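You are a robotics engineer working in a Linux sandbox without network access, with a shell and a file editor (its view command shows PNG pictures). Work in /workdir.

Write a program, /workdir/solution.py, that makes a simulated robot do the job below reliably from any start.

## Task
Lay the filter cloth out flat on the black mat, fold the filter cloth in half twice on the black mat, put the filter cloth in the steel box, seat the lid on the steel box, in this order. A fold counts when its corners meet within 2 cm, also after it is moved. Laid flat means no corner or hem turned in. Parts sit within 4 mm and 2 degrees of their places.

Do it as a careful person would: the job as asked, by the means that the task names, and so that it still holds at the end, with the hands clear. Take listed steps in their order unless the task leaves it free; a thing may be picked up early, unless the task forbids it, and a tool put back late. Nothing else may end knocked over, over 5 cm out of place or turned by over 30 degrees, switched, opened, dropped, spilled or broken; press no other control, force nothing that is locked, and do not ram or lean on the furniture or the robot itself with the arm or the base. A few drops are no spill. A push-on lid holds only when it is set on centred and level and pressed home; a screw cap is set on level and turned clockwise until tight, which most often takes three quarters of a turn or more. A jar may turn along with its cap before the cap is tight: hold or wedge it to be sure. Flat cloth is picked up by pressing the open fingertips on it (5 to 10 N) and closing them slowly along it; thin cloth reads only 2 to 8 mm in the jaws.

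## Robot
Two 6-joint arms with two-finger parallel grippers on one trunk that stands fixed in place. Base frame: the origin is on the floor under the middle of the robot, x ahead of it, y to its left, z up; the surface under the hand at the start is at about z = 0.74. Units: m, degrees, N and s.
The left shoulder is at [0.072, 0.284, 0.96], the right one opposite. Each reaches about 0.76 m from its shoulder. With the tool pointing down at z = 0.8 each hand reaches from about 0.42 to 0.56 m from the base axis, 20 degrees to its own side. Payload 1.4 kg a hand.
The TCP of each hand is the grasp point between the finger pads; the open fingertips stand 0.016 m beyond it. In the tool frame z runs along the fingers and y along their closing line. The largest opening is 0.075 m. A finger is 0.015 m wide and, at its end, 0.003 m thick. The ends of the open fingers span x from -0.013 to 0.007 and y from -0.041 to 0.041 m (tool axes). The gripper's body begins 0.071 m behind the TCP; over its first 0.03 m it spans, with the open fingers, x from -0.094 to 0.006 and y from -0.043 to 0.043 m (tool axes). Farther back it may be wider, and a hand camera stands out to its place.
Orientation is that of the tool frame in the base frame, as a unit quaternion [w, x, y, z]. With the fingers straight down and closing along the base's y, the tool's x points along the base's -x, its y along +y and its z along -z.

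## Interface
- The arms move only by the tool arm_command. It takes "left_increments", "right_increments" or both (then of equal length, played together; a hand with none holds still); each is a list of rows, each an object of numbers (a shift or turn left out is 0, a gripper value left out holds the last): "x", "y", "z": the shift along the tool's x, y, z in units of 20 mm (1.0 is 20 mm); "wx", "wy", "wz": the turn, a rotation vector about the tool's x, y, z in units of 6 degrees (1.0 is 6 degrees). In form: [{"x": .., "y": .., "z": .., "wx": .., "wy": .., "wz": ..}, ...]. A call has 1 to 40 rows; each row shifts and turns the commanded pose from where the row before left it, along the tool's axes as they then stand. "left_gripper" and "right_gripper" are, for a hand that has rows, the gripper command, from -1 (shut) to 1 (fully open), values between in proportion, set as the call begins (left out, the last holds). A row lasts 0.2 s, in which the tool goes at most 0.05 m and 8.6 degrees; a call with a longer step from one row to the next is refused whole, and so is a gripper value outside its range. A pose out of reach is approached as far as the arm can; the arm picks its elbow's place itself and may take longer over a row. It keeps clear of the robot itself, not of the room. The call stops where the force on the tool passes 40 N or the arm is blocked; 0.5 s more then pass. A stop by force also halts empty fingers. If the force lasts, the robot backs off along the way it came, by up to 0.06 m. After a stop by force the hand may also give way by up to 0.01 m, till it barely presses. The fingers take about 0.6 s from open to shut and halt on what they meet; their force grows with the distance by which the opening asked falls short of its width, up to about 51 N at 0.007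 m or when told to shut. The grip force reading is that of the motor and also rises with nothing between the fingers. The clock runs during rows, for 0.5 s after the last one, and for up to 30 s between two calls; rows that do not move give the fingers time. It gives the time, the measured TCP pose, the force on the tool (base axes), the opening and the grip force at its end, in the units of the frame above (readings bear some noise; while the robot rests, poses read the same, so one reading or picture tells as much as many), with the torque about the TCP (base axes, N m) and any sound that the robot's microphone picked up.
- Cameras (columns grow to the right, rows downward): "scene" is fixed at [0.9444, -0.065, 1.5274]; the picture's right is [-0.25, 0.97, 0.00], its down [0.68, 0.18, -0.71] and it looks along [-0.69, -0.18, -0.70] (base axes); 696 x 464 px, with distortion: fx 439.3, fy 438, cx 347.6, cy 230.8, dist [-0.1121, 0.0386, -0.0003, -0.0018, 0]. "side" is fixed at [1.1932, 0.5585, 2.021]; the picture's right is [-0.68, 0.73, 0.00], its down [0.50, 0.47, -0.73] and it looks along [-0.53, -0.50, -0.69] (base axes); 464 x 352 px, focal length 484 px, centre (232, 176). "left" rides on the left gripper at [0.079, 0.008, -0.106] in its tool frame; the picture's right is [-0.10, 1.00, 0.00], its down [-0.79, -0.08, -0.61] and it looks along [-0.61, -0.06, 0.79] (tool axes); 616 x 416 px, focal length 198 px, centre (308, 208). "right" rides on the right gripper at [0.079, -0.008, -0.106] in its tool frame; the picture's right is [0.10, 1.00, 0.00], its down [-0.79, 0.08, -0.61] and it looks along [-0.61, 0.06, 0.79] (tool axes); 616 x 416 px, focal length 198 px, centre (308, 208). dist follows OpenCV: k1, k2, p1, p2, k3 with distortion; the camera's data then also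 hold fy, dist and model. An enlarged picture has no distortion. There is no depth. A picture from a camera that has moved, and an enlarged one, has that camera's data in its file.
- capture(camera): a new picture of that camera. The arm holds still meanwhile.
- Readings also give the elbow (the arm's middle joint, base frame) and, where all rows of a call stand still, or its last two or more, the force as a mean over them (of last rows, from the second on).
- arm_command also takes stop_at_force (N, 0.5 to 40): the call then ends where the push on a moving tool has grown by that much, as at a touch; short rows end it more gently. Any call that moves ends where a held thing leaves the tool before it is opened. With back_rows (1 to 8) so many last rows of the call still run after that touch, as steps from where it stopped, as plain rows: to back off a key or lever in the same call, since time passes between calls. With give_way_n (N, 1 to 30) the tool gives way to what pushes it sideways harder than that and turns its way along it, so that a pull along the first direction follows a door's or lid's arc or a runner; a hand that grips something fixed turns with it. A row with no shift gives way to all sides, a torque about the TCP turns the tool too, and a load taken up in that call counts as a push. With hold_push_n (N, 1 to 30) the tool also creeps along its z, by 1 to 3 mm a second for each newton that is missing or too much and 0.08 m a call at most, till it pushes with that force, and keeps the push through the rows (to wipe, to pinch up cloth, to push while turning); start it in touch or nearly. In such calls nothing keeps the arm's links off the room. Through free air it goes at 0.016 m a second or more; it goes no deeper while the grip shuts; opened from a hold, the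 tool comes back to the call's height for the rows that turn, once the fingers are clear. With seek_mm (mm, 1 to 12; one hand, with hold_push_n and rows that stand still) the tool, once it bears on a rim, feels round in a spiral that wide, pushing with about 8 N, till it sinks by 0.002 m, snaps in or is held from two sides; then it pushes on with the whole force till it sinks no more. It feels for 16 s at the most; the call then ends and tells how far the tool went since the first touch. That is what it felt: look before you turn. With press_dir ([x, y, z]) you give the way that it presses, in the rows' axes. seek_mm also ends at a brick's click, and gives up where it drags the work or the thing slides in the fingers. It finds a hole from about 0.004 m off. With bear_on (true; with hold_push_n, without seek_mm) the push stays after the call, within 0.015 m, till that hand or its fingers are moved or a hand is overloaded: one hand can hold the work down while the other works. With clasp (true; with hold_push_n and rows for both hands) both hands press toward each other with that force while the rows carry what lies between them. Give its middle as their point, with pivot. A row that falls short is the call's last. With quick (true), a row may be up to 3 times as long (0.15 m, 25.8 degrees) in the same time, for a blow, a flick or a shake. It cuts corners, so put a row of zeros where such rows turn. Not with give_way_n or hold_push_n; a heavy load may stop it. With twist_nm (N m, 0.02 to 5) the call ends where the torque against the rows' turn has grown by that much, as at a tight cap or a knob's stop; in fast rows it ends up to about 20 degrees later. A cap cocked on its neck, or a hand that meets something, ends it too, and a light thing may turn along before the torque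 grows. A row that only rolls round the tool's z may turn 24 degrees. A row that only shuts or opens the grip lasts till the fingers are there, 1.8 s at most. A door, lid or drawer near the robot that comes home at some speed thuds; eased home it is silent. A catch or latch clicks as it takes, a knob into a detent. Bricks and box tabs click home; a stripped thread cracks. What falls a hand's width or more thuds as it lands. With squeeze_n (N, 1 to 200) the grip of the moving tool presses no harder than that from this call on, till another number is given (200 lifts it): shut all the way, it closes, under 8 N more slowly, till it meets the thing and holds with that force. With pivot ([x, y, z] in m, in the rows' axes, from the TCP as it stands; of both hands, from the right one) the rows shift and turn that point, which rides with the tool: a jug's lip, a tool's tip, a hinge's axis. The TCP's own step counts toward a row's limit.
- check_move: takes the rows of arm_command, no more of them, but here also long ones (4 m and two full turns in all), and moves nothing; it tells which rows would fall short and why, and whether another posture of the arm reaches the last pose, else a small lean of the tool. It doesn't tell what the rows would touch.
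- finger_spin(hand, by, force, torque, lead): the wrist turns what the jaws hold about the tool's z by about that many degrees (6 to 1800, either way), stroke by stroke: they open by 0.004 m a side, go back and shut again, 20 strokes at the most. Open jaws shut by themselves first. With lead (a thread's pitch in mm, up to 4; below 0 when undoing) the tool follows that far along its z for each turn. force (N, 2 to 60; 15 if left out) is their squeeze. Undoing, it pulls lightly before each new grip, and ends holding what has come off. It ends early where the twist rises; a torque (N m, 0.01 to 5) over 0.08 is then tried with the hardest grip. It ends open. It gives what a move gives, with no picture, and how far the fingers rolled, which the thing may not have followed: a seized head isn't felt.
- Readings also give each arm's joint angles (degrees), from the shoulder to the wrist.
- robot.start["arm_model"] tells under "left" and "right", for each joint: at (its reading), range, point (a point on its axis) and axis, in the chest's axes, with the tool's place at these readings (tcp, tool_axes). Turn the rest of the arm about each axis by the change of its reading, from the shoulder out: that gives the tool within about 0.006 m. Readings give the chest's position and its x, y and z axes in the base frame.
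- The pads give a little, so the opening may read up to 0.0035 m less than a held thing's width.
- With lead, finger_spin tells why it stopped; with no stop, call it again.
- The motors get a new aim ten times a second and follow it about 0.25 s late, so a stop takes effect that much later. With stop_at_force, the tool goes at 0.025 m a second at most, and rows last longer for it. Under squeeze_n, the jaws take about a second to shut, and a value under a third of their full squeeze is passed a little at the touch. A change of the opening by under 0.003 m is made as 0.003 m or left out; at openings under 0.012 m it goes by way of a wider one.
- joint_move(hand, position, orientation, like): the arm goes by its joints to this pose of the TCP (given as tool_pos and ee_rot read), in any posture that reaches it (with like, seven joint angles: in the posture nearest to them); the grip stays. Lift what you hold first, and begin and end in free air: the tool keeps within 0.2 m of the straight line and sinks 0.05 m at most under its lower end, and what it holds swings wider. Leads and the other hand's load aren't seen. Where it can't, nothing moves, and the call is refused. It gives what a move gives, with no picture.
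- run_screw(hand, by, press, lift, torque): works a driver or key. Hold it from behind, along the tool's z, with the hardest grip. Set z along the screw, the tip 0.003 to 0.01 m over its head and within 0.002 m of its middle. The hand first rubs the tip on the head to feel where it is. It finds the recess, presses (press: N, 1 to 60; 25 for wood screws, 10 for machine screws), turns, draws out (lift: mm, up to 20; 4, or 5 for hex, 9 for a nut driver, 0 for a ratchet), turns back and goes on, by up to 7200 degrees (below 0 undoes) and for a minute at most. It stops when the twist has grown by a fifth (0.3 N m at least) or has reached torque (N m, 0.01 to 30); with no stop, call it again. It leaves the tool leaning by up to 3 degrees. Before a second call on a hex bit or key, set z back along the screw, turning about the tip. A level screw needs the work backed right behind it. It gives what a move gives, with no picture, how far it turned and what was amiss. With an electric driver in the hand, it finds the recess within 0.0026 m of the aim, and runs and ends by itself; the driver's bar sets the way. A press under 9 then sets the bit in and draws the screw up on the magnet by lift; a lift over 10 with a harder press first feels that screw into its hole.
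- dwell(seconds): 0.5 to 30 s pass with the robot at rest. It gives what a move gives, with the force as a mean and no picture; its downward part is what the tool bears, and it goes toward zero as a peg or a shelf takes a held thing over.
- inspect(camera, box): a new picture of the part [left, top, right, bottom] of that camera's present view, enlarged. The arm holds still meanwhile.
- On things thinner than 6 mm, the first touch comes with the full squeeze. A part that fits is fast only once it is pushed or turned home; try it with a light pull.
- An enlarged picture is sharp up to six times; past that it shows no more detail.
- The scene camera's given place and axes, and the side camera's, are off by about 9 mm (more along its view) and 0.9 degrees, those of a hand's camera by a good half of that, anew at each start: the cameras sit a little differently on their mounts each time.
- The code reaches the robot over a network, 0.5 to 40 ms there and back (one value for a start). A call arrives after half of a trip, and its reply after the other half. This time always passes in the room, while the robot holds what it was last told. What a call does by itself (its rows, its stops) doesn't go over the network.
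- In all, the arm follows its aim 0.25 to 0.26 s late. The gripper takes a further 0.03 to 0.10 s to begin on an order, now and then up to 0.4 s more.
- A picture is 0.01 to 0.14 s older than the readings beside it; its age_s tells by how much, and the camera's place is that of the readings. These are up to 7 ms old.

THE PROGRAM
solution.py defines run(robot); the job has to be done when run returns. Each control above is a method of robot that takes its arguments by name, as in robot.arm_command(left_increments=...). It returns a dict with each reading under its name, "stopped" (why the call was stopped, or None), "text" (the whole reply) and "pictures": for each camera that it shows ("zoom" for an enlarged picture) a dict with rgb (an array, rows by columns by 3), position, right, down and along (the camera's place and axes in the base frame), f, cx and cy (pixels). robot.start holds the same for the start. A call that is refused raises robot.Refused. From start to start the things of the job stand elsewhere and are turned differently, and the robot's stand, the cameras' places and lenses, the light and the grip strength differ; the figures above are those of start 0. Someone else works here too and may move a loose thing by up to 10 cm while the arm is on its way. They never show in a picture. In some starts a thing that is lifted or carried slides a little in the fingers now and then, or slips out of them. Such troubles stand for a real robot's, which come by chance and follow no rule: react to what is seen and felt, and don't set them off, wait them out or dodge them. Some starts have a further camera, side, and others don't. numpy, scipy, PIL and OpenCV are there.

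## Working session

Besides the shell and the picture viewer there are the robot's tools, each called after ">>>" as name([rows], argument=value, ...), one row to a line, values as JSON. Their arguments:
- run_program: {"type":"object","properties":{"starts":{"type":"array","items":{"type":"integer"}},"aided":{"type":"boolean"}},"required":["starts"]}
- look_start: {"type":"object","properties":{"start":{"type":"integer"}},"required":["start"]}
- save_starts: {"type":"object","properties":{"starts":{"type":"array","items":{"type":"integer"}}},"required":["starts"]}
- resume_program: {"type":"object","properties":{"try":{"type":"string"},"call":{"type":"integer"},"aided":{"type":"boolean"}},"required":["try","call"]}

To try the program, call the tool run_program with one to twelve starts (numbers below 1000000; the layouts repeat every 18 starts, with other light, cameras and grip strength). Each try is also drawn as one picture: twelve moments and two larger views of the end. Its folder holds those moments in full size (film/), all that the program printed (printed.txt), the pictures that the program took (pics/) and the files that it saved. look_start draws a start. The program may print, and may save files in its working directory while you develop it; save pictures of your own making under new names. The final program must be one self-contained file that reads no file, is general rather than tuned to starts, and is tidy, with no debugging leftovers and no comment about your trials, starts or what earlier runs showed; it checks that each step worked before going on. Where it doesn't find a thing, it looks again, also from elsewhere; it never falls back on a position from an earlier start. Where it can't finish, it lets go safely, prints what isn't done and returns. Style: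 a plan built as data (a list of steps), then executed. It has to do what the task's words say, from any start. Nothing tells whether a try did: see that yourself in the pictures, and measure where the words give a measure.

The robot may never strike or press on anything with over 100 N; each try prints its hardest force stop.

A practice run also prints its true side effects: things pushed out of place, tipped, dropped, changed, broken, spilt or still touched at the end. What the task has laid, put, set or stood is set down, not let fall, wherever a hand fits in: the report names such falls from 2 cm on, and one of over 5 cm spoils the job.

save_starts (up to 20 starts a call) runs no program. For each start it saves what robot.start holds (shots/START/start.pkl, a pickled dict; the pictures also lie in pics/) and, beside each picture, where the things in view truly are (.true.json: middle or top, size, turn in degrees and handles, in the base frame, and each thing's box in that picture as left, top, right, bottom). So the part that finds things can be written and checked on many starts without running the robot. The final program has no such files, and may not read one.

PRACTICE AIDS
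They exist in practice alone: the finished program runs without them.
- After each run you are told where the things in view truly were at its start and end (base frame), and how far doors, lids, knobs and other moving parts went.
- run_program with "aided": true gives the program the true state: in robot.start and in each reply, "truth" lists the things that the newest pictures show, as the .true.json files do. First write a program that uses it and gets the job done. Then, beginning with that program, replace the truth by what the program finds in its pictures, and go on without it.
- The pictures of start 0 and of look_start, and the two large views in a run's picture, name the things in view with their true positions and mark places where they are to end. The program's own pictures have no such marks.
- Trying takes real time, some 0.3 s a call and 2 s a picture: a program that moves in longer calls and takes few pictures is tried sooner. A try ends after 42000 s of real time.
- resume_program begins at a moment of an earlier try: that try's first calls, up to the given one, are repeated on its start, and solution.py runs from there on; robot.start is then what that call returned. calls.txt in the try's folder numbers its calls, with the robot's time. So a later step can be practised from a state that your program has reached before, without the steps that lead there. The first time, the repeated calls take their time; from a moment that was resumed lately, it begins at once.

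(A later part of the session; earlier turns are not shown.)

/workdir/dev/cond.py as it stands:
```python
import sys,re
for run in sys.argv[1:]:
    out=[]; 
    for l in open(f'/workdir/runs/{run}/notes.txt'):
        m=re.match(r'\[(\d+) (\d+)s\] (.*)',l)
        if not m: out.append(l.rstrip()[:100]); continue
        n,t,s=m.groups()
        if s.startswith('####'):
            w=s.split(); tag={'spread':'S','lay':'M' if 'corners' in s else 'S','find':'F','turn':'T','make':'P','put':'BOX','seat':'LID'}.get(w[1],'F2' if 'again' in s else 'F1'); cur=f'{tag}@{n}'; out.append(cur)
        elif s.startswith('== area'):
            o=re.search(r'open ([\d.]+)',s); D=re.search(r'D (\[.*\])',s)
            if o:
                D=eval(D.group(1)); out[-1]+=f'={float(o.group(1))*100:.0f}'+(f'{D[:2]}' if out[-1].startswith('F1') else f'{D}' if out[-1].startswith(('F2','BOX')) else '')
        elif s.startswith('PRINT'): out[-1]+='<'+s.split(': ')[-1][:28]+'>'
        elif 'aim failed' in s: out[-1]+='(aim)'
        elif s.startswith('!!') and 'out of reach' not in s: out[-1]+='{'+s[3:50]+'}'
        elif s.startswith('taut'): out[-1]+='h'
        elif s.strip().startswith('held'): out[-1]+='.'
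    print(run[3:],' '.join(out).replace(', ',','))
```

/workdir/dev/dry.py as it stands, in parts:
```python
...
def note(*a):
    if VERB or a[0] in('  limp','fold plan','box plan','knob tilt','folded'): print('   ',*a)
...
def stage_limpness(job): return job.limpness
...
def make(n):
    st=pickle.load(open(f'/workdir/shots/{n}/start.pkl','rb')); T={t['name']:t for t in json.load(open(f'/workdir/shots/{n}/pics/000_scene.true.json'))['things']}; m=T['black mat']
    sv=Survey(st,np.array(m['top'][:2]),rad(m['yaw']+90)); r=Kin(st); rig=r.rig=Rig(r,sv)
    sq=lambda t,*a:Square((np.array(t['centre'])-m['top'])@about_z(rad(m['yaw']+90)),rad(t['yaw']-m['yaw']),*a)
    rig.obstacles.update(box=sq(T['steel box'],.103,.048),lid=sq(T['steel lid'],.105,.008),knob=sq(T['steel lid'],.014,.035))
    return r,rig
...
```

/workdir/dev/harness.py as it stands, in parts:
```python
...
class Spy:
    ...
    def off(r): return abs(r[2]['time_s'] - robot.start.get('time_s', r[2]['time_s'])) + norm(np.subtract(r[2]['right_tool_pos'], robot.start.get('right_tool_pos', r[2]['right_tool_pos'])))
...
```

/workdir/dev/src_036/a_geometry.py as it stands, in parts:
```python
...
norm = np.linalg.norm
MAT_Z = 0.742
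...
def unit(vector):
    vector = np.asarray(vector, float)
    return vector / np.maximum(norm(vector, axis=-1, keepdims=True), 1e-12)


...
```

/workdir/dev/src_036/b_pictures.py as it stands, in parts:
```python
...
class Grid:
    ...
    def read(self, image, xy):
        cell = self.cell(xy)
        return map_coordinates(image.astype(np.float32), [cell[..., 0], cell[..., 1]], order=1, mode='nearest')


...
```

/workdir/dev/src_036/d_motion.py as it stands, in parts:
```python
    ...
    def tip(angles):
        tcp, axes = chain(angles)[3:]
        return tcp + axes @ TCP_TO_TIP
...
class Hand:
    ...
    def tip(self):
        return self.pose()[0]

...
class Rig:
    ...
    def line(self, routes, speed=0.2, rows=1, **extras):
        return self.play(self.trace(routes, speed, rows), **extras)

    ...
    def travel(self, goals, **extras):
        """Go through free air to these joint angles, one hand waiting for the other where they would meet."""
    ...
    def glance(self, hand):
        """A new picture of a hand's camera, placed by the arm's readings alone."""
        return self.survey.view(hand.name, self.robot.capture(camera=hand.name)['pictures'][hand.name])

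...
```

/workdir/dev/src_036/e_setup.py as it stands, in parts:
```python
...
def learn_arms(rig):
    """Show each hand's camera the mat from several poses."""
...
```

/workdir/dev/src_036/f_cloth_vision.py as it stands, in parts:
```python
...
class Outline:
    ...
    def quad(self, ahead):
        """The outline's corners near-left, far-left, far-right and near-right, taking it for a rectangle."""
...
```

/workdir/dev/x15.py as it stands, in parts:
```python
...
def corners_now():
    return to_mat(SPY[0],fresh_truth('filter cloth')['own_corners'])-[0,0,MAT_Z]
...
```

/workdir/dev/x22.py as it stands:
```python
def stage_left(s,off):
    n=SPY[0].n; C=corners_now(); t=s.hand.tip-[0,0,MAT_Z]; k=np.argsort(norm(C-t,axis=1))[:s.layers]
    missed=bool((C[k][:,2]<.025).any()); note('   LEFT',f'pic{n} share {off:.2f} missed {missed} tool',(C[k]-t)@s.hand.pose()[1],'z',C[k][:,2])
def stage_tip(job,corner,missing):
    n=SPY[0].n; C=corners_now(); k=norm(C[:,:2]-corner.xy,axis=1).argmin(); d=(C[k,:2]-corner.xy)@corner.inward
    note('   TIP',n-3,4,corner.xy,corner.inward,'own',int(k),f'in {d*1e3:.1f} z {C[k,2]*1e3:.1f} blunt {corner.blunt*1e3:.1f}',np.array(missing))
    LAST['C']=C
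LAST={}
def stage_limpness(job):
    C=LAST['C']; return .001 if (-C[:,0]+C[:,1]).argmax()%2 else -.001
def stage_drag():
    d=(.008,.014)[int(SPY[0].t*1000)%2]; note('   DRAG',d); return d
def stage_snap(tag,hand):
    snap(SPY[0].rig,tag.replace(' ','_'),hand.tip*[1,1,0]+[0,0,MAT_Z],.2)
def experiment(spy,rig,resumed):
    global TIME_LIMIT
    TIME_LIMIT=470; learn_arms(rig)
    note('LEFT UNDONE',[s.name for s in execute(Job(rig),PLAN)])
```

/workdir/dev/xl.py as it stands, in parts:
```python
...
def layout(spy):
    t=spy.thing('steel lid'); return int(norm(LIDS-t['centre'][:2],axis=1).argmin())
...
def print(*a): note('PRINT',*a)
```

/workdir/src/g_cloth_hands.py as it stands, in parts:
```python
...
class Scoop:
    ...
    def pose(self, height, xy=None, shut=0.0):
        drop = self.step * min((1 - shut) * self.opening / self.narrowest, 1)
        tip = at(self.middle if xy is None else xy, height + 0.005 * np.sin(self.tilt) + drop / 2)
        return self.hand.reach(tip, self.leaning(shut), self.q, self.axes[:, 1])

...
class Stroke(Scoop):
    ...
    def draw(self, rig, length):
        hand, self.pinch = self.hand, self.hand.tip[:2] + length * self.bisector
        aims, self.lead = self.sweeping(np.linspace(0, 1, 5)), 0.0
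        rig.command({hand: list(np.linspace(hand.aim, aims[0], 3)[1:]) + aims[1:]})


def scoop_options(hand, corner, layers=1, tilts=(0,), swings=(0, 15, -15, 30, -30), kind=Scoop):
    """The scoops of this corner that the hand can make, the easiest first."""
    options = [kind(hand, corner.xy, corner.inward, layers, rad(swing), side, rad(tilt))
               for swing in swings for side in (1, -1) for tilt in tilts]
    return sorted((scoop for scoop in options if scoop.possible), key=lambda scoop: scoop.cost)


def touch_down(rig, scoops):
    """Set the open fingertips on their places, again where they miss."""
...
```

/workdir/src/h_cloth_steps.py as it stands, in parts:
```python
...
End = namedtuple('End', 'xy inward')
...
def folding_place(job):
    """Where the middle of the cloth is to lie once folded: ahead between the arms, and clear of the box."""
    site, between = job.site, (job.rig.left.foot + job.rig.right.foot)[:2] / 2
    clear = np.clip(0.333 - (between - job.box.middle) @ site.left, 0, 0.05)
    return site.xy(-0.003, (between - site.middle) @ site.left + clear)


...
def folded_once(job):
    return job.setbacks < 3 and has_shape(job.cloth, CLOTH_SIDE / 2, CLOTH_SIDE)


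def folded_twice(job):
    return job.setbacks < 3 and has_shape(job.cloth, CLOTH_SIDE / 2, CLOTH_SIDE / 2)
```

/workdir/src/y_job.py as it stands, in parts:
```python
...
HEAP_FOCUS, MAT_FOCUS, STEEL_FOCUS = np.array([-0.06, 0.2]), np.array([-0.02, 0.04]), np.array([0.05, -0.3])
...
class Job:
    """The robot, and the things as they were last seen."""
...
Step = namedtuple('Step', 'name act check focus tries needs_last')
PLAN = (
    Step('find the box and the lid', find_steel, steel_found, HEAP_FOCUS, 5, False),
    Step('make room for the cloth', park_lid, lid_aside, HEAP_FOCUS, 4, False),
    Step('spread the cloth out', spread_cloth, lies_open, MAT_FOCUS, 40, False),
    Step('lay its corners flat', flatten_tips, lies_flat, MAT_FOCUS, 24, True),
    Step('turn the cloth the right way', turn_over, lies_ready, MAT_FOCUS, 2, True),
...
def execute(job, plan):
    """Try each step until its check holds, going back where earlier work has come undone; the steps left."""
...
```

```bash
cd /workdir; python3 - <<'EOF'
s=open('dev/x22.py').read()
head=s[:s.index('def experiment')]
open('dev/xh.py','w').write(head)
open('dev/x23.py','w').write(head+'''
def offsets(job):
    C=corners_now(); a=job.site.ahead; o=job.hem_side*job.site.left
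    return np.array([[(C[i]-C[j])[:2]@a,(C[i]-C[j])[:2]@o] for i,j in((job.order[1],job.order[0]),(job.order[2],job.order[3]))]),C
def square_exp(job):
    rig=job.rig; job.squared=True; a=job.site.ahead; o=job.hem_side*job.site.left
    F=LAST['C']; near=F[:,0]<F[:,0].mean(); bottom=(F[:,1]-F[:,1].mean())*job.hem_side<0
    job.order=[int(np.flatnonzero((near==p)&(bottom==q))[0]) for p,q in((1,1),(1,0),(0,0),(0,1))]
    corner=job.cloth.quad(a)[0 if job.hem_side>0 else 3].xy; hand=rig.left if job.hem_side>0 else rig.right
    V=VAR[0]; off,C=offsets(job); note('  SQ start V',V,'nb','SW'[job.order[0]%2],off)
    for turn_ in range(2):
        need=-(off[0]-[0,0])
        if norm(need)<.0055 or job.order[0]%2: break
        if turn_ or V==0: inset,d=.045,unit(-a-o) if not turn_ else unit(need[0]*a+need[1]*o)
        elif V==1: inset,d=.045,-a
        else: inset,d=.11,unit(-.5*a-o)
        opts=scoop_options(hand,End(corner+.035*a-inset*o,d),2,(0,),(0,),Stroke)
        if not opts: note('  SQ no option'); break
        s=opts[0]; rig.travel({hand:s.pose(.05)},openings={hand:s.opening}); touch_down(rig,[s]); t0=hand.tip.copy()
        rig.glance(hand); off,C0=offsets(job); note('  SQ down dir',np.array([d@a,d@o]),'inset',inset,f'tilt {np.degrees(s.tilt):.0f} z {(t0[2]-MAT_Z)*1e3:.1f} F {hand.force[2]:.0f}',off)
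        for k in range(4):
            s.draw(rig,.006); rig.glance(hand); off,C=offsets(job); m=(hand.tip-t0)[:2]
            note('  SQ drawn tip',np.array([m@a,m@o]),f'z {(hand.tip[2]-MAT_Z)*1e3:.1f}',off,'moves NB NT FT FB',(C-C0)[job.order][:,:2]@np.array([a,o]).T)
            if off[0]@np.array([d@a,d@o])>-.001: break
        rig.line({hand:[s.pose(.04,hand.tip[:2])]},speed=.08); rig.glance(hand); off,C=offsets(job); note('  SQ lifted',off,'z',C[job.order,2])
VAR=[0]
_firm=firm_side
def firm_side(job,side): return (side*stage_limpness(job)<=0)!=(VAR[0]==3)
def experiment(spy,rig,resumed):
    global TIME_LIMIT
    TIME_LIMIT=430; learn_arms(rig); VAR[0]={1:0,5:1,7:2,8:3,10:1,11:0,12:2,13:3,14:2,15:0,17:1,6:3}.get(layout(spy),0)
    plan=list(PLAN); k=[s.act for s in plan].index(fold_once); job=Job(rig); job.squared=False
    _f=plan[k].act
    def fold_once_(job): job.squared=False; _f(job)
    plan[k]=plan[k]._replace(act=fold_once_)
    plan.insert(k+1,Step('fold the cloth in half squarely',square_exp,lambda job:job.squared and (folded_once(job) or folded_twice(job)),MAT_FOCUS,10,True))
    note('LEFT UNDONE',[s.name for s in execute(job,plan)])
''')
EOF
python3 - <<'EOF'
import sys; sys.argv=['x']
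exec(open('/workdir/dev/dry.py').read().split("if __name__")[0])
for n in (1,5,6,7,10,12,2):
    r,rig=make(n); job=Job(rig); job.box=rig.obstacles['box']; site=job.site; a=site.ahead
    for hs in (1,-1):
        o=hs*site.left; corner=folding_place(job)-.16*a+.08*o; hand=rig.left if hs>0 else rig.right
        print(n,hs,corner.round(3),[[(round(np.degrees(s.tilt)),round(np.degrees(s.facing))) for s in scoop_options(hand,End(corner+.035*a-i*o,d),2,(0,),(0,),Stroke)] for i,d in((.045,unit(-a-o)),(.045,-a),(.11,unit(-.5*a-o)))])
EOF
```

```text
1 1 [-0.129  0.15 ] [[(0, -45)], [(0, -90)], [(0, -27)]]
1 -1 [-0.129 -0.01 ] [[(0, 45)], [(0, 90)], [(0, 27)]]
5 1 [-0.179  0.1  ] [[(0, -45)], [(0, -90)], [(0, -27)]]
5 -1 [-0.179 -0.06 ] [[(0, 45)], [(0, 90)], [(0, 27)]]
6 1 [-0.129  0.096] [[(0, -45)], [(0, -90)], [(0, -27)]]
6 -1 [-0.129 -0.064] [[(0, 45)], [(0, 90)], [(0, 27)]]
7 1 [-0.129  0.096] [[(0, -45)], [(0, -90)], [(0, -27)]]
7 -1 [-0.129 -0.064] [[(0, 45)], [(0, 90)], [(0, 27)]]
10 1 [-0.129  0.096] [[(0, -45)], [(0, -90)], [(0, -27)]]
10 -1 [-0.129 -0.064] [[(0, 45)], [(0, 90)], [(0, 27)]]
12 1 [-0.179  0.1  ] [[(0, -45)], [(0, -90)], [(0, -27)]]
12 -1 [-0.179 -0.06 ] [[(0, 45)], [(0, 90)], [(0, 27)]]
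2 1 [-0.209  0.15 ] [[(0, -45)], [(0, -90)], [(0, -27)]]
2 -1 [-0.209 -0.01 ] [[(0, 45)], [(0, 90)], [(0, 27)]]
```

```bash
cd /workdir; python3 dev/build.py dev/x23.py && cp -r src dev/src_037
```

```text
(no output)
```

>>> run_program(starts=[91,95,97,98,100,101,102,103,104,105,107,116], aided=true)

```text
start 91: the program ran to its end; ended at 474 s after 410 calls; force stops 1, the hardest at 51 N; side effects: none; picture: runs/037_start91/film.png
truly, at the start (base frame, m): filter cloth middle [0.336, 0.196, 0.759], its own corners [[0.384, 0.274, 0.742], [0.355, 0.116, 0.743], [0.354, 0.059, 0.743], [0.232, 0.208, 0.741]], 28% lying open; black mat top [0.43, -0.07, 0.742], turned -90.0 degrees; cloth box top [0.33, -0.387, 0.744], turned -90.0 degrees; steel lid middle [0.659, -0.388, 0.757], turned -176.0 degrees; steel box middle [0.33, -0.387, 0.765], turned -90.0 degrees
truly, at the end (base frame, m): filter cloth middle [0.466, -0.036, 0.743], its own corners [[0.31, -0.193, 0.756], [0.616, -0.182, 0.743], [0.628, 0.125, 0.748], [0.316, 0.112, 0.752]], 99% lying open; black mat top [0.43, -0.07, 0.742], turned -90.0 degrees; cloth box top [0.33, -0.387, 0.744], turned -90.0 degrees; steel lid middle [0.659, -0.388, 0.757], turned -176.0 degrees; steel box middle [0.33, -0.387, 0.765], turned -90.0 degrees

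start 95: the program ran to its end; ended at 477 s after 417 calls; force stops 0; side effects: none; picture: runs/037_start95/film.png
truly, at the start (base frame, m): filter cloth middle [0.428, 0.245, 0.755], its own corners [[0.451, 0.319, 0.742], [0.494, 0.209, 0.741], [0.464, 0.128, 0.743], [0.287, 0.281, 0.741]], 29% lying open; black mat top [0.48, -0.02, 0.742], turned -90.0 degrees; cloth box top [0.38, -0.337, 0.744], turned -90.0 degrees; steel lid middle [0.647, -0.348, 0.757], turned 171.0 degrees; steel box middle [0.38, -0.337, 0.765], turned -90.0 degrees
truly, at the end (base frame, m): filter cloth middle [0.397, -0.337, 0.754], its own corners [[0.331, -0.25, 0.749], [0.352, -0.262, 0.762], [0.34, -0.27, 0.75], [0.352, -0.267, 0.745]], 24% lying open; black mat top [0.48, -0.02, 0.742], turned -90.0 degrees; cloth box top [0.42, -0.332, 0.744], turned -93.0 degrees; steel lid middle [0.418, -0.334, 0.801], turned 177.0 degrees; steel box middle [0.42, -0.332, 0.765], turned -93.0 degrees

start 97: the program ran to its end; ended at 448 s after 400 calls; force stops 0; side effects: none; picture: runs/037_start97/film.png
truly, at the start (base frame, m): filter cloth middle [0.343, 0.367, 0.756], its own corners [[0.364, 0.458, 0.742], [0.421, 0.341, 0.741], [0.404, 0.249, 0.741], [0.205, 0.378, 0.741]], 30% lying open; black mat top [0.43, 0.03, 0.742], turned -90.0 degrees; cloth box top [0.33, -0.287, 0.744], turned -90.0 degrees; steel lid middle [0.623, -0.29, 0.757], turned -103.0 degrees; steel box middle [0.33, -0.287, 0.765], turned -90.0 degrees
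truly, at the end (base frame, m): filter cloth middle [0.37, 0.05, 0.747], its own corners [[0.285, -0.018, 0.744], [0.298, -0.031, 0.747], [0.289, -0.025, 0.747], [0.305, -0.026, 0.749]], 26% lying open; black mat top [0.43, 0.03, 0.742], turned -90.0 degrees; cloth box top [0.33, -0.287, 0.744], turned -90.0 degrees; steel lid middle [0.623, -0.29, 0.757], turned -103.0 degrees; steel box middle [0.33, -0.287, 0.765], turned -90.0 degrees

start 98: the program ran to its end; ended at 315 s after 284 calls; force stops 0; side effects: none; picture: runs/037_start98/film.png
truly, at the start (base frame, m): filter cloth middle [0.433, 0.312, 0.757], its own corners [[0.473, 0.395, 0.742], [0.509, 0.26, 0.744], [0.479, 0.2, 0.743], [0.339, 0.329, 0.741]], 28% lying open; black mat top [0.48, 0.03, 0.742], turned -90.0 degrees; cloth box top [0.38, -0.287, 0.744], turned -90.0 degrees; steel lid middle [0.678, -0.251, 0.758], turned -132.0 degrees; steel box middle [0.38, -0.287, 0.765], turned -90.0 degrees
truly, at the end (base frame, m): filter cloth middle [0.361, -0.3, 0.75], its own corners [[0.299, -0.213, 0.751], [0.292, -0.225, 0.745], [0.295, -0.227, 0.747], [0.295, -0.23, 0.745]], 25% lying open; black mat top [0.48, 0.03, 0.742], turned -90.0 degrees; cloth box top [0.382, -0.292, 0.744], turned -90.0 degrees; steel lid middle [0.384, -0.293, 0.801], turned -90.0 degrees; steel box middle [0.382, -0.292, 0.765], turned -90.0 degrees

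start 100: the program ran to its end; ended at 451 s after 383 calls; force stops 0; side effects: none; picture: runs/037_start100/film.png
truly, at the start (base frame, m): filter cloth middle [0.313, 0.327, 0.757], its own corners [[0.341, 0.419, 0.743], [0.386, 0.278, 0.741], [0.375, 0.209, 0.743], [0.198, 0.303, 0.741]], 27% lying open; black mat top [0.43, 0.03, 0.742], turned -90.0 degrees; cloth box top [0.33, -0.287, 0.744], turned -90.0 degrees; steel lid middle [0.639, -0.254, 0.758], turned 104.0 degrees; steel box middle [0.33, -0.287, 0.765], turned -90.0 degrees
truly, at the end (base frame, m): filter cloth middle [0.432, 0.119, 0.752], its own corners [[0.309, 0.239, 0.763], [0.46, 0.045, 0.743], [0.452, -0.015, 0.746], [0.334, 0.225, 0.773]], 33% lying open; black mat top [0.43, 0.03, 0.742], turned -90.0 degrees; cloth box top [0.33, -0.287, 0.744], turned -90.0 degrees; steel lid middle [0.639, -0.254, 0.758], turned 104.0 degrees; steel box middle [0.33, -0.287, 0.765], turned -90.0 degrees

start 101: the program ran to its end; ended at 462 s after 342 calls; force stops 3, the hardest at 40 N; side effects: none; picture: runs/037_start101/film.png
truly, at the start (base frame, m): filter cloth middle [0.369, 0.231, 0.762], its own corners [[0.409, 0.295, 0.741], [0.392, 0.155, 0.743], [0.39, 0.112, 0.743], [0.322, 0.284, 0.741]], 23% lying open; black mat top [0.43, -0.02, 0.742], turned -90.0 degrees; cloth box top [0.33, -0.337, 0.744], turned -90.0 degrees; steel lid middle [0.581, -0.254, 0.758], turned -78.0 degrees; steel box middle [0.33, -0.337, 0.765], turned -90.0 degrees
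truly, at the end (base frame, m): filter cloth middle [0.374, -0.012, 0.748], its own corners [[0.385, -0.189, 0.746], [0.514, -0.005, 0.749], [0.293, 0.188, 0.748], [0.47, -0.002, 0.751]], 45% lying open; black mat top [0.43, -0.02, 0.742], turned -90.0 degrees; cloth box top [0.326, -0.338, 0.744], turned -89.0 degrees; steel lid middle [0.559, -0.347, 0.757], turned -85.0 degrees; steel box middle [0.326, -0.338, 0.765], turned -89.0 degrees

start 102: the program ran to its end; ended at 442 s after 408 calls; force stops 0; side effects: none; picture: runs/037_start102/film.png
truly, at the start (base frame, m): filter cloth middle [0.421, 0.213, 0.758], its own corners [[0.411, 0.322, 0.744], [0.511, 0.198, 0.753], [0.506, 0.154, 0.751], [0.361, 0.16, 0.743]], 28% lying open; black mat top [0.48, -0.02, 0.742], turned -90.0 degrees; cloth box top [0.38, -0.337, 0.744], turned -90.0 degrees; steel lid middle [0.667, -0.355, 0.757], turned -13.0 degrees; steel box middle [0.38, -0.337, 0.765], turned -90.0 degrees
truly, at the end (base frame, m): filter cloth middle [0.364, -0.335, 0.751], its own corners [[0.288, -0.408, 0.76], [0.295, -0.404, 0.751], [0.29, -0.4, 0.752], [0.299, -0.406, 0.761]], 25% lying open; black mat top [0.48, -0.02, 0.742], turned -90.0 degrees; cloth box top [0.381, -0.34, 0.744], turned -91.0 degrees; steel lid middle [0.379, -0.348, 0.801], turned -1.0 degrees; steel box middle [0.381, -0.34, 0.765], turned -91.0 degrees

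start 103: the program ran to its end; ended at 422 s after 416 calls; force stops 0; side effects: none; picture: runs/037_start103/film.png
truly, at the start (base frame, m): filter cloth middle [0.429, 0.252, 0.758], its own corners [[0.464, 0.34, 0.743], [0.502, 0.197, 0.741], [0.467, 0.133, 0.743], [0.354, 0.272, 0.741]], 25% lying open; black mat top [0.48, -0.02, 0.742], turned -90.0 degrees; cloth box top [0.38, -0.337, 0.744], turned -90.0 degrees; steel lid middle [0.643, -0.302, 0.758], turned -8.0 degrees; steel box middle [0.38, -0.337, 0.765], turned -90.0 degrees
truly, at the end (base frame, m): filter cloth middle [0.353, -0.335, 0.748], its own corners [[0.279, -0.268, 0.753], [0.272, -0.277, 0.745], [0.287, -0.255, 0.762], [0.282, -0.259, 0.754]], 26% lying open; black mat top [0.48, -0.02, 0.742], turned -90.0 degrees; cloth box top [0.371, -0.342, 0.744], turned -90.0 degrees; steel lid middle [0.37, -0.343, 0.801], turned 0.0 degrees; steel box middle [0.371, -0.342, 0.765], turned -90.0 degrees

start 104: the program ran to its end; ended at 456 s after 438 calls; force stops 0; side effects: none; picture: runs/037_start104/film.png
truly, at the start (base frame, m): filter cloth middle [0.302, 0.295, 0.757], its own corners [[0.348, 0.389, 0.743], [0.377, 0.239, 0.759], [0.358, 0.192, 0.741], [0.203, 0.298, 0.741]], 29% lying open; black mat top [0.43, -0.07, 0.742], turned -90.0 degrees; cloth box top [0.33, -0.387, 0.744], turned -90.0 degrees; steel lid middle [0.608, -0.395, 0.757], turned 176.0 degrees; steel box middle [0.33, -0.387, 0.765], turned -90.0 degrees
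truly, at the end (base frame, m): filter cloth middle [0.452, -0.042, 0.743], its own corners [[0.616, -0.196, 0.743], [0.301, -0.206, 0.748], [0.291, 0.112, 0.747], [0.607, 0.119, 0.743]], 99% lying open; black mat top [0.43, -0.07, 0.742], turned -90.0 degrees; cloth box top [0.33, -0.387, 0.744], turned -90.0 degrees; steel lid middle [0.608, -0.395, 0.757], turned 176.0 degrees; steel box middle [0.33, -0.387, 0.765], turned -90.0 degrees

start 105: the program ran to its end; ended at 447 s after 385 calls; force stops 0; side effects: none; picture: runs/037_start105/film.png
truly, at the start (base frame, m): filter cloth middle [0.392, 0.265, 0.757], its own corners [[0.423, 0.333, 0.742], [0.46, 0.213, 0.741], [0.408, 0.143, 0.741], [0.334, 0.298, 0.741]], 22% lying open; black mat top [0.48, -0.07, 0.742], turned -90.0 degrees; cloth box top [0.38, -0.387, 0.744], turned -90.0 degrees; steel lid middle [0.644, -0.39, 0.757], turned 85.0 degrees; steel box middle [0.38, -0.387, 0.765], turned -90.0 degrees
truly, at the end (base frame, m): filter cloth middle [0.462, -0.039, 0.743], its own corners [[0.62, 0.126, 0.743], [0.625, -0.196, 0.743], [0.301, -0.201, 0.747], [0.296, 0.119, 0.747]], 100% lying open; black mat top [0.48, -0.07, 0.742], turned -90.0 degrees; cloth box top [0.38, -0.387, 0.744], turned -90.0 degrees; steel lid middle [0.644, -0.39, 0.757], turned 85.0 degrees; steel box middle [0.38, -0.387, 0.765], turned -90.0 degrees

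start 107: the program ran to its end; ended at 449 s after 401 calls; force stops 1, the hardest at 40 N; side effects: none; picture: runs/037_start107/film.png
truly, at the start (base frame, m): filter cloth middle [0.4, 0.304, 0.757], its own corners [[0.391, 0.382, 0.743], [0.477, 0.292, 0.741], [0.479, 0.2, 0.743], [0.255, 0.291, 0.741]], 29% lying open; black mat top [0.48, 0.03, 0.742], turned -90.0 degrees; cloth box top [0.38, -0.287, 0.744], turned -90.0 degrees; steel lid middle [0.642, -0.254, 0.758], turned -76.0 degrees; steel box middle [0.38, -0.287, 0.765], turned -90.0 degrees
truly, at the end (base frame, m): filter cloth middle [0.355, 0.044, 0.748], its own corners [[0.265, -0.034, 0.747], [0.302, -0.028, 0.743], [0.3, -0.014, 0.743], [0.275, -0.034, 0.749]], 28% lying open; black mat top [0.48, 0.03, 0.742], turned -90.0 degrees; cloth box top [0.38, -0.287, 0.744], turned -90.0 degrees; steel lid middle [0.642, -0.254, 0.758], turned -76.0 degrees; steel box middle [0.38, -0.287, 0.765], turned -90.0 degrees

start 116: the program ran to its end; ended at 439 s after 447 calls; force stops 0; side effects: none; picture: runs/037_start116/film.png
truly, at the start (base frame, m): filter cloth middle [0.433, 0.312, 0.757], its own corners [[0.473, 0.395, 0.742], [0.509, 0.26, 0.744], [0.479, 0.2, 0.743], [0.339, 0.329, 0.741]], 28% lying open; black mat top [0.48, 0.03, 0.742], turned -90.0 degrees; cloth box top [0.38, -0.287, 0.744], turned -90.0 degrees; steel lid middle [0.678, -0.251, 0.758], turned -132.0 degrees; steel box middle [0.38, -0.287, 0.765], turned -90.0 degrees
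truly, at the end (base frame, m): filter cloth middle [0.36, -0.295, 0.749], its own corners [[0.299, -0.21, 0.77], [0.287, -0.227, 0.756], [0.292, -0.223, 0.757], [0.296, -0.212, 0.756]], 26% lying open; black mat top [0.48, 0.03, 0.742], turned -90.0 degrees; cloth box top [0.381, -0.291, 0.744], turned -90.0 degrees; steel lid middle [0.381, -0.293, 0.801], turned -90.0 degrees; steel box middle [0.381, -0.291, 0.765], turned -90.0 degrees
```

```bash
cd /workdir; python3 dev/an60.py $(ls runs|grep ^037); for r in $(ls runs|grep ^037); do echo $r; grep "SQ" runs/$r/notes.txt | cut -c1-200; done
```

```text
## 037_start100 flat z [ 7  1  1 12] nbS hem -1 dD 2  [1, -1] 
  187 219s  F1  == area   top-bottom (ahead,out,z) near [6 9 0] far [ 6 -5  0] z [1 1 1 1] 
  224 253s  F1  == area   top-bottom (ahead,out,z) near [4 3 1] far [ 4 -4  0] z [1 2 1 1] 
  234 264s  F2  == area   out [ 113  112 -115 -110] lat [ 120  115 -117 -117] z [1 2 1 1] D 329 xy 329
  244 275s  F2  == area   out [ 113  112 -115 -110] lat [ 120  115 -117 -117] z [1 2 1 1] D 329 xy 329
  282 315s  F2  == area   out [ 0  0  9 -9] lat [ -6 -12  12   6] z [ 1  2 10 10] D 28 xy 26
  340 384s  BOX == area   out [-21  -8  19  10] lat [-3 -7 12 -3] z [ 1  1 15 13] D 45 xy 43
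## 037_start102 flat z [6 7 1 1] nbS hem -1 dD 14  [-25, -1] 
  260 292s  F1  == area   top-bottom (ahead,out,z) near [10  5  6] far [ 5 -1  0] z [3 9 9 9] 
  297 328s  F1  == area   top-bottom (ahead,out,z) near [9 5 6] far [ 5 -1  0] z [3 9 9 9] 
  329 361s  F2  == area   out [ 3 -2  5 -6] lat [ 6 -4  2 -4] z [ 1  5 12 12] D 17 xy 13
     LEFT 342 0.11 False
  346 385s  BOX snap 0    out [-2 -2  3  2] lat [ 7 -2 -1 -4] z [268 269 282 282] D 18 xy 12
  357 396s  BOX == area   out [-1 -2  6 -3] lat [ 5 -1  1 -5] z [10  9 18 19] D 14 xy 11
  398 431s  LID == area   out [-1 -2  6 -3] lat [ 5 -1  1 -5] z [10  9 18 19] D 14 xy 11
## 037_start103 flat z [1 1 1 1] nbW hem 1 dD 6  [-6, -1] 
  163 185s  F1  == area   top-bottom (ahead,out,z) near [ 5 11  1] far [-4 -3  2] z [1 2 3 1] 
  170 187s  F1  == area   top-bottom (ahead,out,z) near [ 5 11  1] far [-4 -3  2] z [1 2 3 1] 
  208 226s  F2  == area   out [-3 -1  7 -3] lat [11 -2 -3 -6] z [1 2 7 8] D 18 xy 17
  225 249s  BOX snap 0    out [-2 -2  0  4] lat [ 13   0  -1 -13] z [264 270 275 291] D 38 xy 27
  236 260s  BOX == area   out [-4 -2  3  2] lat [ 14   3  -6 -11] z [ 3 11 11 20] D 31 xy 26
  255 279s  LID == area   out [-4 -2  3  2] lat [ 14   3  -6 -11] z [ 3 11 11 20] D 31 xy 26
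  301 321s  LID == area   out [-4 -2  3  2] lat [ 14   3  -6 -11] z [ 3 11 11 20] D 31 xy 26
  351 367s  LID == area   out [-4 -2  3  2] lat [ 14   3  -6 -11] z [ 3 11 11 20] D 31 xy 26
  406 414s  LID == area   out [-3 -2  3  2] lat [ 14   3  -5 -12] z [ 3 11 12 20] D 32 xy 27
## 037_start107 flat z [ 5 20  1  9] nbS hem -1 dD 9  [-43, -1] 
  279 312s  F1  == area   top-bottom (ahead,out,z) near [ 9 -3 21] far [13  5  6] z [ 1 22 24 18] 
  316 352s  F1  == area   top-bottom (ahead,out,z) near [ 8 -4 22] far [13  5  6] z [ 1 23 24 18] 
     LEFT 333 0.09 False
  349 387s  F2  == area   out [-1 -2  9 -6] lat [ -4 -14  13   5] z [ 1  8  9 11] D 30 xy 30
  401 448s  BOX == area   out [-20 -11  19  12] lat [ -1 -12  10   3] z [1 1 5 7] D 41 xy 40
## 037_start116 flat z [ 7  4 10  1] nbW hem 1 dD 12  [-69, -1] 
  327 321s  F1  == area   top-bottom (ahead,out,z) near [-2  9  4] far [-3 -8 11] z [ 8 12 12  1] 
  334 323s  F1  == area   top-bottom (ahead,out,z) near [-2  9  4] far [-3 -8 11] z [ 8 12 12  1] 
     LEFT 351 0.10 False
  367 356s  F2  == area   out [ 2  6  1 -9] lat [ 5 -1 -4  0] z [ 7  9 18 18] D 17 xy 15
  384 380s  BOX snap 0    out [-1 -2  0  3] lat [ 7  0  0 -7] z [273 273 276 292] D 24 xy 14
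  395 391s  BOX == area   out [-2 -2  2  2] lat [ 11   5  -6 -10] z [14 16 14 28] D 25 xy 21
  437 428s  LID == area   out [-2 -2  2  2] lat [ 11   5  -6 -10] z [14 15 14 28] D 25 xy 21
## 037_start95 flat z [8 5 2 1] nbS hem 1 dD 12  [11, 1] 
  259 320s  F1  == area   top-bottom (ahead,out,z) near [10  3  4] far [ 8 -4  6] z [3 7 7 1] 
  296 354s  F1  == area   top-bottom (ahead,out,z) near [8 4 4] far [ 8 -4  6] z [3 7 7 1] 
  331 390s  F2  == area   out [  7   6   5 -17] lat [10 -2  0 -7] z [ 3  1 12 15] D 32 xy 29
  348 414s  BOX snap 0    out [-2 -4  7 -2] lat [11 -2 -4 -4] z [271 268 295 280] D 30 xy 18
  359 425s  BOX == area   out [-3 -9 18 -6] lat [ 8 -2  0 -6] z [ 8  3  7 20] D 27 xy 27
  404 464s  LID == area   out [-3 -9 18 -6] lat [ 8 -2  0 -6] z [ 8  3  7 20] D 27 xy 27
## 037_start97 flat z [1 6 4 1] nbS hem -1 dD 2  [-12, -1] 
  330 377s  F1  == area   top-bottom (ahead,out,z) near [9 7 5] far [12  0  3] z [ 4  9 14 11] 
  367 412s  F1  == area   top-bottom (ahead,out,z) near [9 7 6] far [12  0  3] z [ 3  9 14 11] 
  400 447s  F2  == area   out [ 2  2  4 -7] lat [11 -7  4 -8] z [2 5 5 7] D 22 xy 22
## 037_start98 flat z [5 1 4 1] nbW hem 1 dD 16  [-23, -1] 
  165 198s  F1  == area   top-bottom (ahead,out,z) near [-5 12  0] far [-3 -3  6] z [11 11 10  4] 
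  172 200s  F1  == area   top-bottom (ahead,out,z) near [-5 12  0] far [-3 -3  6] z [11 11 10  4] 
  205 233s  F2  == area   out [-4  5  3 -4] lat [ 5 -1  4 -8] z [10 12 21 18] D 15 xy 13
     LEFT 218 0.12 False
  222 257s  BOX snap 0    out [ 5 -3 -3  0] lat [  5   1   5 -11] z [274 280 280 295] D 27 xy 17
  233 268s  BOX == area   out [-5 -2  2  5] lat [  4   2   4 -10] z [3 5 3 9] D 18 xy 17
  274 304s  LID == area   out [-4 -2  1  5] lat [  5   2   3 -10] z [3 5 3 9] D 18 xy 17
037_start100
[187 219s]   SQ start V 1 nb S [[6, 9], [6, -5]]
[192 227s]   SQ down dir [-1000, 0] inset 0.045 tilt 0 z 1.4 F 6 [[6, 9], [6, -5]]
[194 228s]   SQ drawn tip [-3, -1] z 1.4 [[6, 9], [6, -5]] moves NB NT FT FB [[0, 0], [0, 0], [0, 0], [0, 0]]
[196 230s]   SQ drawn tip [-4, -2] z 1.8 [[6, 9], [6, -5]] moves NB NT FT FB [[0, 0], [0, 0], [0, 0], [0, 0]]
[198 232s]   SQ drawn tip [-4, -2] z 1.7 [[6, 9], [6, -5]] moves NB NT FT FB [[0, 0], [0, 0], [0, 0], [0, 0]]
[200 234s]   SQ drawn tip [-5, -2] z 1.7 [[6, 9], [6, -5]] moves NB NT FT FB [[0, 0], [0, 0], [0, 0], [0, 0]]
[202 235s]   SQ lifted [[5, 9], [6, -5]] z [1, 1, 1, 1]
[207 242s]   SQ down dir [-486, -874] inset 0.045 tilt 0 z 0.9 F 10 [[5, 9], [6, -5]]
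[209 244s]   SQ drawn tip [-2, -3] z 1.4 [[5, 9], [6, -5]] moves NB NT FT FB [[0, 0], [0, 0], [0, 0], [0, 0]]
[211 245s]   SQ drawn tip [-3, -6] z 1.7 [[5, 6], [5, -5]] moves NB NT FT FB [[0, 0], [0, -3], [-1, 0], [0, 0]]
[213 247s]   SQ drawn tip [-4, -8] z 1.2 [[5, 4], [4, -4]] moves NB NT FT FB [[0, 0], [0, -5], [-2, 1], [0, 0]]
[215 249s]   SQ drawn tip [-3, -9] z 1.5 [[4, 4], [4, -4]] moves NB NT FT FB [[0, 0], [-1, -5], [-2, 1], [0, 0]]
[217 250s]   SQ lifted [[4, 3], [4, -4]] z [1, 2, 1, 1]
037_start101
037_start102
[260 292s]   SQ start V 2 nb S [[10, 5], [5, -1]]
[265 301s]   SQ down dir [-447, -894] inset 0.110 tilt 0 z -0.2 F 8 [[10, 4], [5, -1]]
[267 303s]   SQ drawn tip [-2, 0] z -0.4 [[10, 4], [5, -1]] moves NB NT FT FB [[0, 0], [0, 0], [0, 0], [0, 0]]
[269 304s]   SQ drawn tip [-1, -1] z 0.4 [[10, 4], [5, -1]] moves NB NT FT FB [[0, 0], [0, 0], [0, 0], [0, 0]]
[271 306s]   SQ drawn tip [-2, -1] z 0.3 [[10, 4], [5, -1]] moves NB NT FT FB [[0, 0], [0, 0], [0, 0], [0, 0]]
[273 308s]   SQ drawn tip [-3, -1] z -0.3 [[9, 4], [5, -1]] moves NB NT FT FB [[1, 0], [0, 0], [0, 0], [0, 0]]
[275 310s]   SQ lifted [[10, 5], [5, -1]] z [3, 9, 9, 9]
[280 316s]   SQ down dir [-894, -447] inset 0.045 tilt 0 z -0.8 F 8 [[10, 4], [5, -1]]
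[282 318s]   SQ drawn tip [-1, -1] z -0.4 [[10, 4], [5, -1]] moves NB NT FT FB [[0, 0], [0, 0], [0, 0], [0, 0]]
[284 320s]   SQ drawn tip [-1, -1] z -0.5 [[10, 4], [5, -1]] moves NB NT FT FB [[0, 0], [0, 0], [0, 0], [0, 0]]
[286 321s]   SQ drawn tip [-2, -2] z -0.6 [[10, 4], [5, -1]] moves NB NT FT FB [[0, 0], [0, 0], [0, 0], [0, 0]]
[288 323s]   SQ drawn tip [-2, -2] z -0.6 [[10, 4], [5, -1]] moves NB NT FT FB [[0, 0], [0, 0], [0, 0], [0, 0]]
[290 325s]   SQ lifted [[9, 5], [5, -1]] z [3, 9, 9, 9]
037_start103
[163 185s]   SQ start V 3 nb W [[5, 11], [-4, -3]]
037_start104
037_start105
037_start107
[279 312s]   SQ start V 1 nb S [[9, -3], [13, 5]]
[284 320s]   SQ down dir [-1000, 0] inset 0.045 tilt 0 z 0.1 F 8 [[9, -4], [13, 5]]
[286 322s]   SQ drawn tip [-1, 0] z 1.3 [[9, -4], [13, 5]] moves NB NT FT FB [[0, 0], [0, 0], [0, 0], [0, 0]]
[288 324s]   SQ drawn tip [-2, -1] z 1.0 [[9, -4], [13, 5]] moves NB NT FT FB [[0, 0], [0, 0], [0, 0], [0, 0]]
[290 326s]   SQ drawn tip [-2, -1] z 1.0 [[9, -4], [13, 5]] moves NB NT FT FB [[0, 0], [0, 0], [0, 0], [0, 0]]
[292 327s]   SQ drawn tip [-3, -1] z 1.0 [[9, -5], [13, 5]] moves NB NT FT FB [[0, 0], [0, -1], [0, 1], [0, 1]]
[294 329s]   SQ lifted [[8, -4], [13, 5]] z [1, 23, 24, 18]
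[299 338s]   SQ down dir [-894, 447] inset 0.045 tilt 0 z -1.1 F 10 [[9, -4], [13, 5]]
[301 340s]   SQ drawn tip [-1, 0] z 0.5 [[9, -4], [13, 5]] moves NB NT FT FB [[0, 0], [0, 0], [0, 0], [0, 0]]
[303 342s]   SQ drawn tip [-1, -1] z 0.2 [[9, -4], [13, 5]] moves NB NT FT FB [[0, 0], [0, 0], [0, 0], [0, 0]]
[305 344s]   SQ drawn tip [-2, -1] z 0.1 [[9, -4], [13, 5]] moves NB NT FT FB [[0, 0], [0, 0], [0, 0], [0, 0]]
[307 345s]   SQ drawn tip [-2, -1] z 0.0 [[9, -4], [13, 5]] moves NB NT FT FB [[0, 0], [0, 0], [0, 0], [0, 0]]
[309 347s]   SQ lifted [[8, -4], [13, 5]] z [1, 23, 24, 18]
037_start116
[327 321s]   SQ start V 3 nb W [[-2, 9], [-3, -8]]
037_start91
037_start95
[259 320s]   SQ start V 1 nb S [[10, 3], [8, -4]]
[264 328s]   SQ down dir [-1000, 0] inset 0.045 tilt 0 z 0.2 F 9 [[9, 3], [8, -4]]
[266 330s]   SQ drawn tip [-3, -2] z 1.4 [[9, 3], [8, -4]] moves NB NT FT FB [[0, 0], [0, 0], [0, 0], [0, 0]]
[268 332s]   SQ drawn tip [-3, -2] z 1.6 [[9, 3], [8, -4]] moves NB NT FT FB [[-1, 0], [-1, 0], [0, 0], [0, 0]]
[270 334s]   SQ drawn tip [-3, -2] z 1.5 [[8, 3], [8, -4]] moves NB NT FT FB [[0, 0], [-1, 0], [0, 0], [0, 0]]
[272 335s]   SQ drawn tip [-3, -2] z 1.6 [[9, 3], [8, -4]] moves NB NT FT FB [[-1, 0], [-1, 0], [0, 0], [0, 0]]
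[274 337s]   SQ lifted [[9, 4], [8, -4]] z [3, 7, 7, 1]
[279 343s]   SQ down dir [-914, -406] inset 0.045 tilt 0 z 0.3 F 8 [[8, 4], [8, -4]]
[281 344s]   SQ drawn tip [-3, -2] z 0.6 [[8, 4], [8, -4]] moves NB NT FT FB [[0, 0], [0, 0], [0, 0], [0, 0]]
[283 346s]   SQ drawn tip [-3, -2] z 0.6 [[8, 4], [8, -4]] moves NB NT FT FB [[0, 0], [0, 0], [0, 0], [0, 0]]
[285 348s]   SQ drawn tip [-3, -2] z 0.6 [[8, 4], [8, -4]] moves NB NT FT FB [[0, 0], [0, 0], [0, 0], [0, 0]]
[287 350s]   SQ drawn tip [-4, -2] z 0.3 [[8, 4], [8, -4]] moves NB NT FT FB [[0, 0], [0, 0], [0, 0], [0, 0]]
[289 351s]   SQ lifted [[8, 4], [8, -4]] z [3, 7, 7, 1]
037_start97
[330 377s]   SQ start V 2 nb S [[9, 7], [12, 0]]
[335 385s]   SQ down dir [-447, -894] inset 0.110 tilt 0 z 0.2 F 8 [[9, 7], [12, 0]]
[337 387s]   SQ drawn tip [-1, 0] z 0.2 [[9, 7], [12, 0]] moves NB NT FT FB [[0, 0], [0, 0], [0, 0], [0, 0]]
[339 389s]   SQ drawn tip [-1, 0] z 0.2 [[9, 7], [12, 0]] moves NB NT FT FB [[0, 0], [0, 0], [0, 0], [0, 0]]
[341 390s]   SQ drawn tip [0, 0] z 0.6 [[9, 7], [12, 0]] moves NB NT FT FB [[0, 0], [0, 0], [0, 0], [0, 0]]
[343 392s]   SQ drawn tip [-1, -1] z 0.6 [[9, 7], [12, 0]] moves NB NT FT FB [[0, 0], [0, 0], [0, 0], [0, 0]]
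[345 394s]   SQ lifted [[9, 7], [12, 0]] z [3, 9, 14, 11]
[350 400s]   SQ down dir [-789, -614] inset 0.045 tilt 0 z -0.6 F 9 [[10, 7], [12, 0]]
[352 402s]   SQ drawn tip [-1, -1] z -0.6 [[9, 7], [12, 0]] moves NB NT FT FB [[0, 0], [-1, 0], [0, 0], [0, 0]]
[354 403s]   SQ drawn tip [-2, -1] z -0.6 [[9, 7], [12, 0]] moves NB NT FT FB [[0, 0], [-1, 0], [0, 0], [0, 0]]
[356 405s]   SQ drawn tip [-2, -2] z -0.6 [[9, 7], [12, 0]] moves NB NT FT FB [[0, 0], [-1, 0], [0, 0], [0, 0]]
[358 407s]   SQ drawn tip [-2, -2] z 0.1 [[9, 7], [12, 0]] moves NB NT FT FB [[0, 0], [-1, 0], [0, 0], [0, 0]]
[360 408s]   SQ lifted [[9, 7], [12, 0]] z [3, 9, 14, 11]
037_start98
[165 198s]   SQ start V 3 nb W [[-5, 12], [-3, -3]]
```

```bash
cd /workdir; python3 dev/cond.py $(ls runs|grep ^037) | cut -c1-1500
```

```text
_start100 F@12=27 S@26.=35 S@47..h=54 S@78{stopped in row 4 (left hand): the held thing le}...h=98 F1@136=51[8,11] F1@187=50[5,6] F2@224{stopped in row 15 (right hand): the arm was blo}<the corners cannot be taken>=50[5,6,321,325,325,329] F2@234{stopped in row 15 (right hand): the arm was blo}<the corners cannot be taken>=50[5,6,321,325,325,329] F2@244..=25[6,18,19,22,22,28] BOX@282...<the folded cloth cannot be t>=27[13,18,22,33,36,45] S@340.=22 S@362.=33
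_start101 F@12=23 P@26{stopped in row 3 (right hand): the force on the}<the lid met something>{stopped in row 10 (right hand): the force on th}=23 S@54.=36 S@78..h=44 S@114..h=65 S@146..h=89 S@173.=53 S@194..h=63 S@224..h=97 S@259..h=100 S@291.=43 S@312..h=45
_start102 F@12=28 S@26.=41 S@47..h=54 S@77..h=78 S@106..h=97 S@135..h=98 M@180.=100 F1@217=51[5,13] F1@260=51[5,12] F2@297..=25[8,11,11,12,12,17] BOX@329.=25[6,11,11,11,12,14] LID@357=25
_start103 F@12=25 S@26.=44 S@47..h=82 S@76..h=100 F1@120=51[5,12] F1@163=51[5,12] F2@170..=26[8,9,11,13,18,18] BOX@208.=26[10,11,13,18,22,31] LID@236<the lid is not in the hand>=26 LID@255=26 LID@311=26 LID@361=26
_start104 F@12=29 S@26.=37 S@47...h=71 S@90..h=79 S@121..h=84 S@150.=46 S@171..h=88 S@199..h=98 M@246.=100 M@283.=99 M@320.=99 M@357..h=98 M@401.=99
_start105 F@12=22 S@26.=38 S@47..{stopped in row 3 (left hand): the held thing le}..=38 S@98..h=53 S@133{stopped in row 3 (right hand): the held thing l}...h=53 S@173...h=52 S@214.=35 S@240..h=42 S@271..h=87 S@299..h=100 M@348.=100
_start107 F@12=29 S@26.=36 S@47.=39 S@71..h=49 S@105..h=99 T@152..h=99 M@199.=100 F1@236=51[15,23] F1@279=51[15,24] F2@316..=27[13,14,17,20,21,30] BOX@349.{stopped in row 13 (right hand): the force on th}..<the folded cloth cannot be t>=28[10,14,28,33,38,41]
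_start116 F@12=28 S@26.=47 S@50..h=81 S@80..h=97 M@126.=97 M@163.=98 M@200..h=100 M@246.=100 F1@283=52[10,14] F1@327=52[10,14] F2@334..=26[7,10,11,14,16,17] BOX@367.=26[7,12,14,17,19,25] LID@395=26
_start91 F@12=28 S@26.=40 S@47..h=81 S@79..h=99 S@108..h=98 S@136..h=97 S@164..h=99 S@193..h=98 M@237.=98 M@274..h=98 S@306..h=98 S@334..h=98 S@363..h=99
_start95 F@12=29 S@26.=62 S@47..h=76 S@78<row 1 steps farther than a r>=76 S@109....h=99 S@163..h=98 F1@212=50[11,11] F1@259=50[10,11] F2@296..=25[11,12,13,23,28,32] BOX@331.=23[13,18,19,22,27,27] LID@359=24
_start97 F@12=30 S@26.=35 S@47..h=51 S@77...h=67 S@120..h=89 S@148..h=99 T@194..h=99 M@238.=100 F1@275=50[12,12] F1@330=50[12,13] F2@367..=26[9,9,11,16,19,22]
_start98 F@12=28 S@26.=51 S@47..h=54 S@79..h=99 F1@126=53[7,13] F1@165=53[7,13] F2@172..=26[10,10,13,13,14,15] BOX@205.=26[4,5,6,15,15,18] LID@233=25
```

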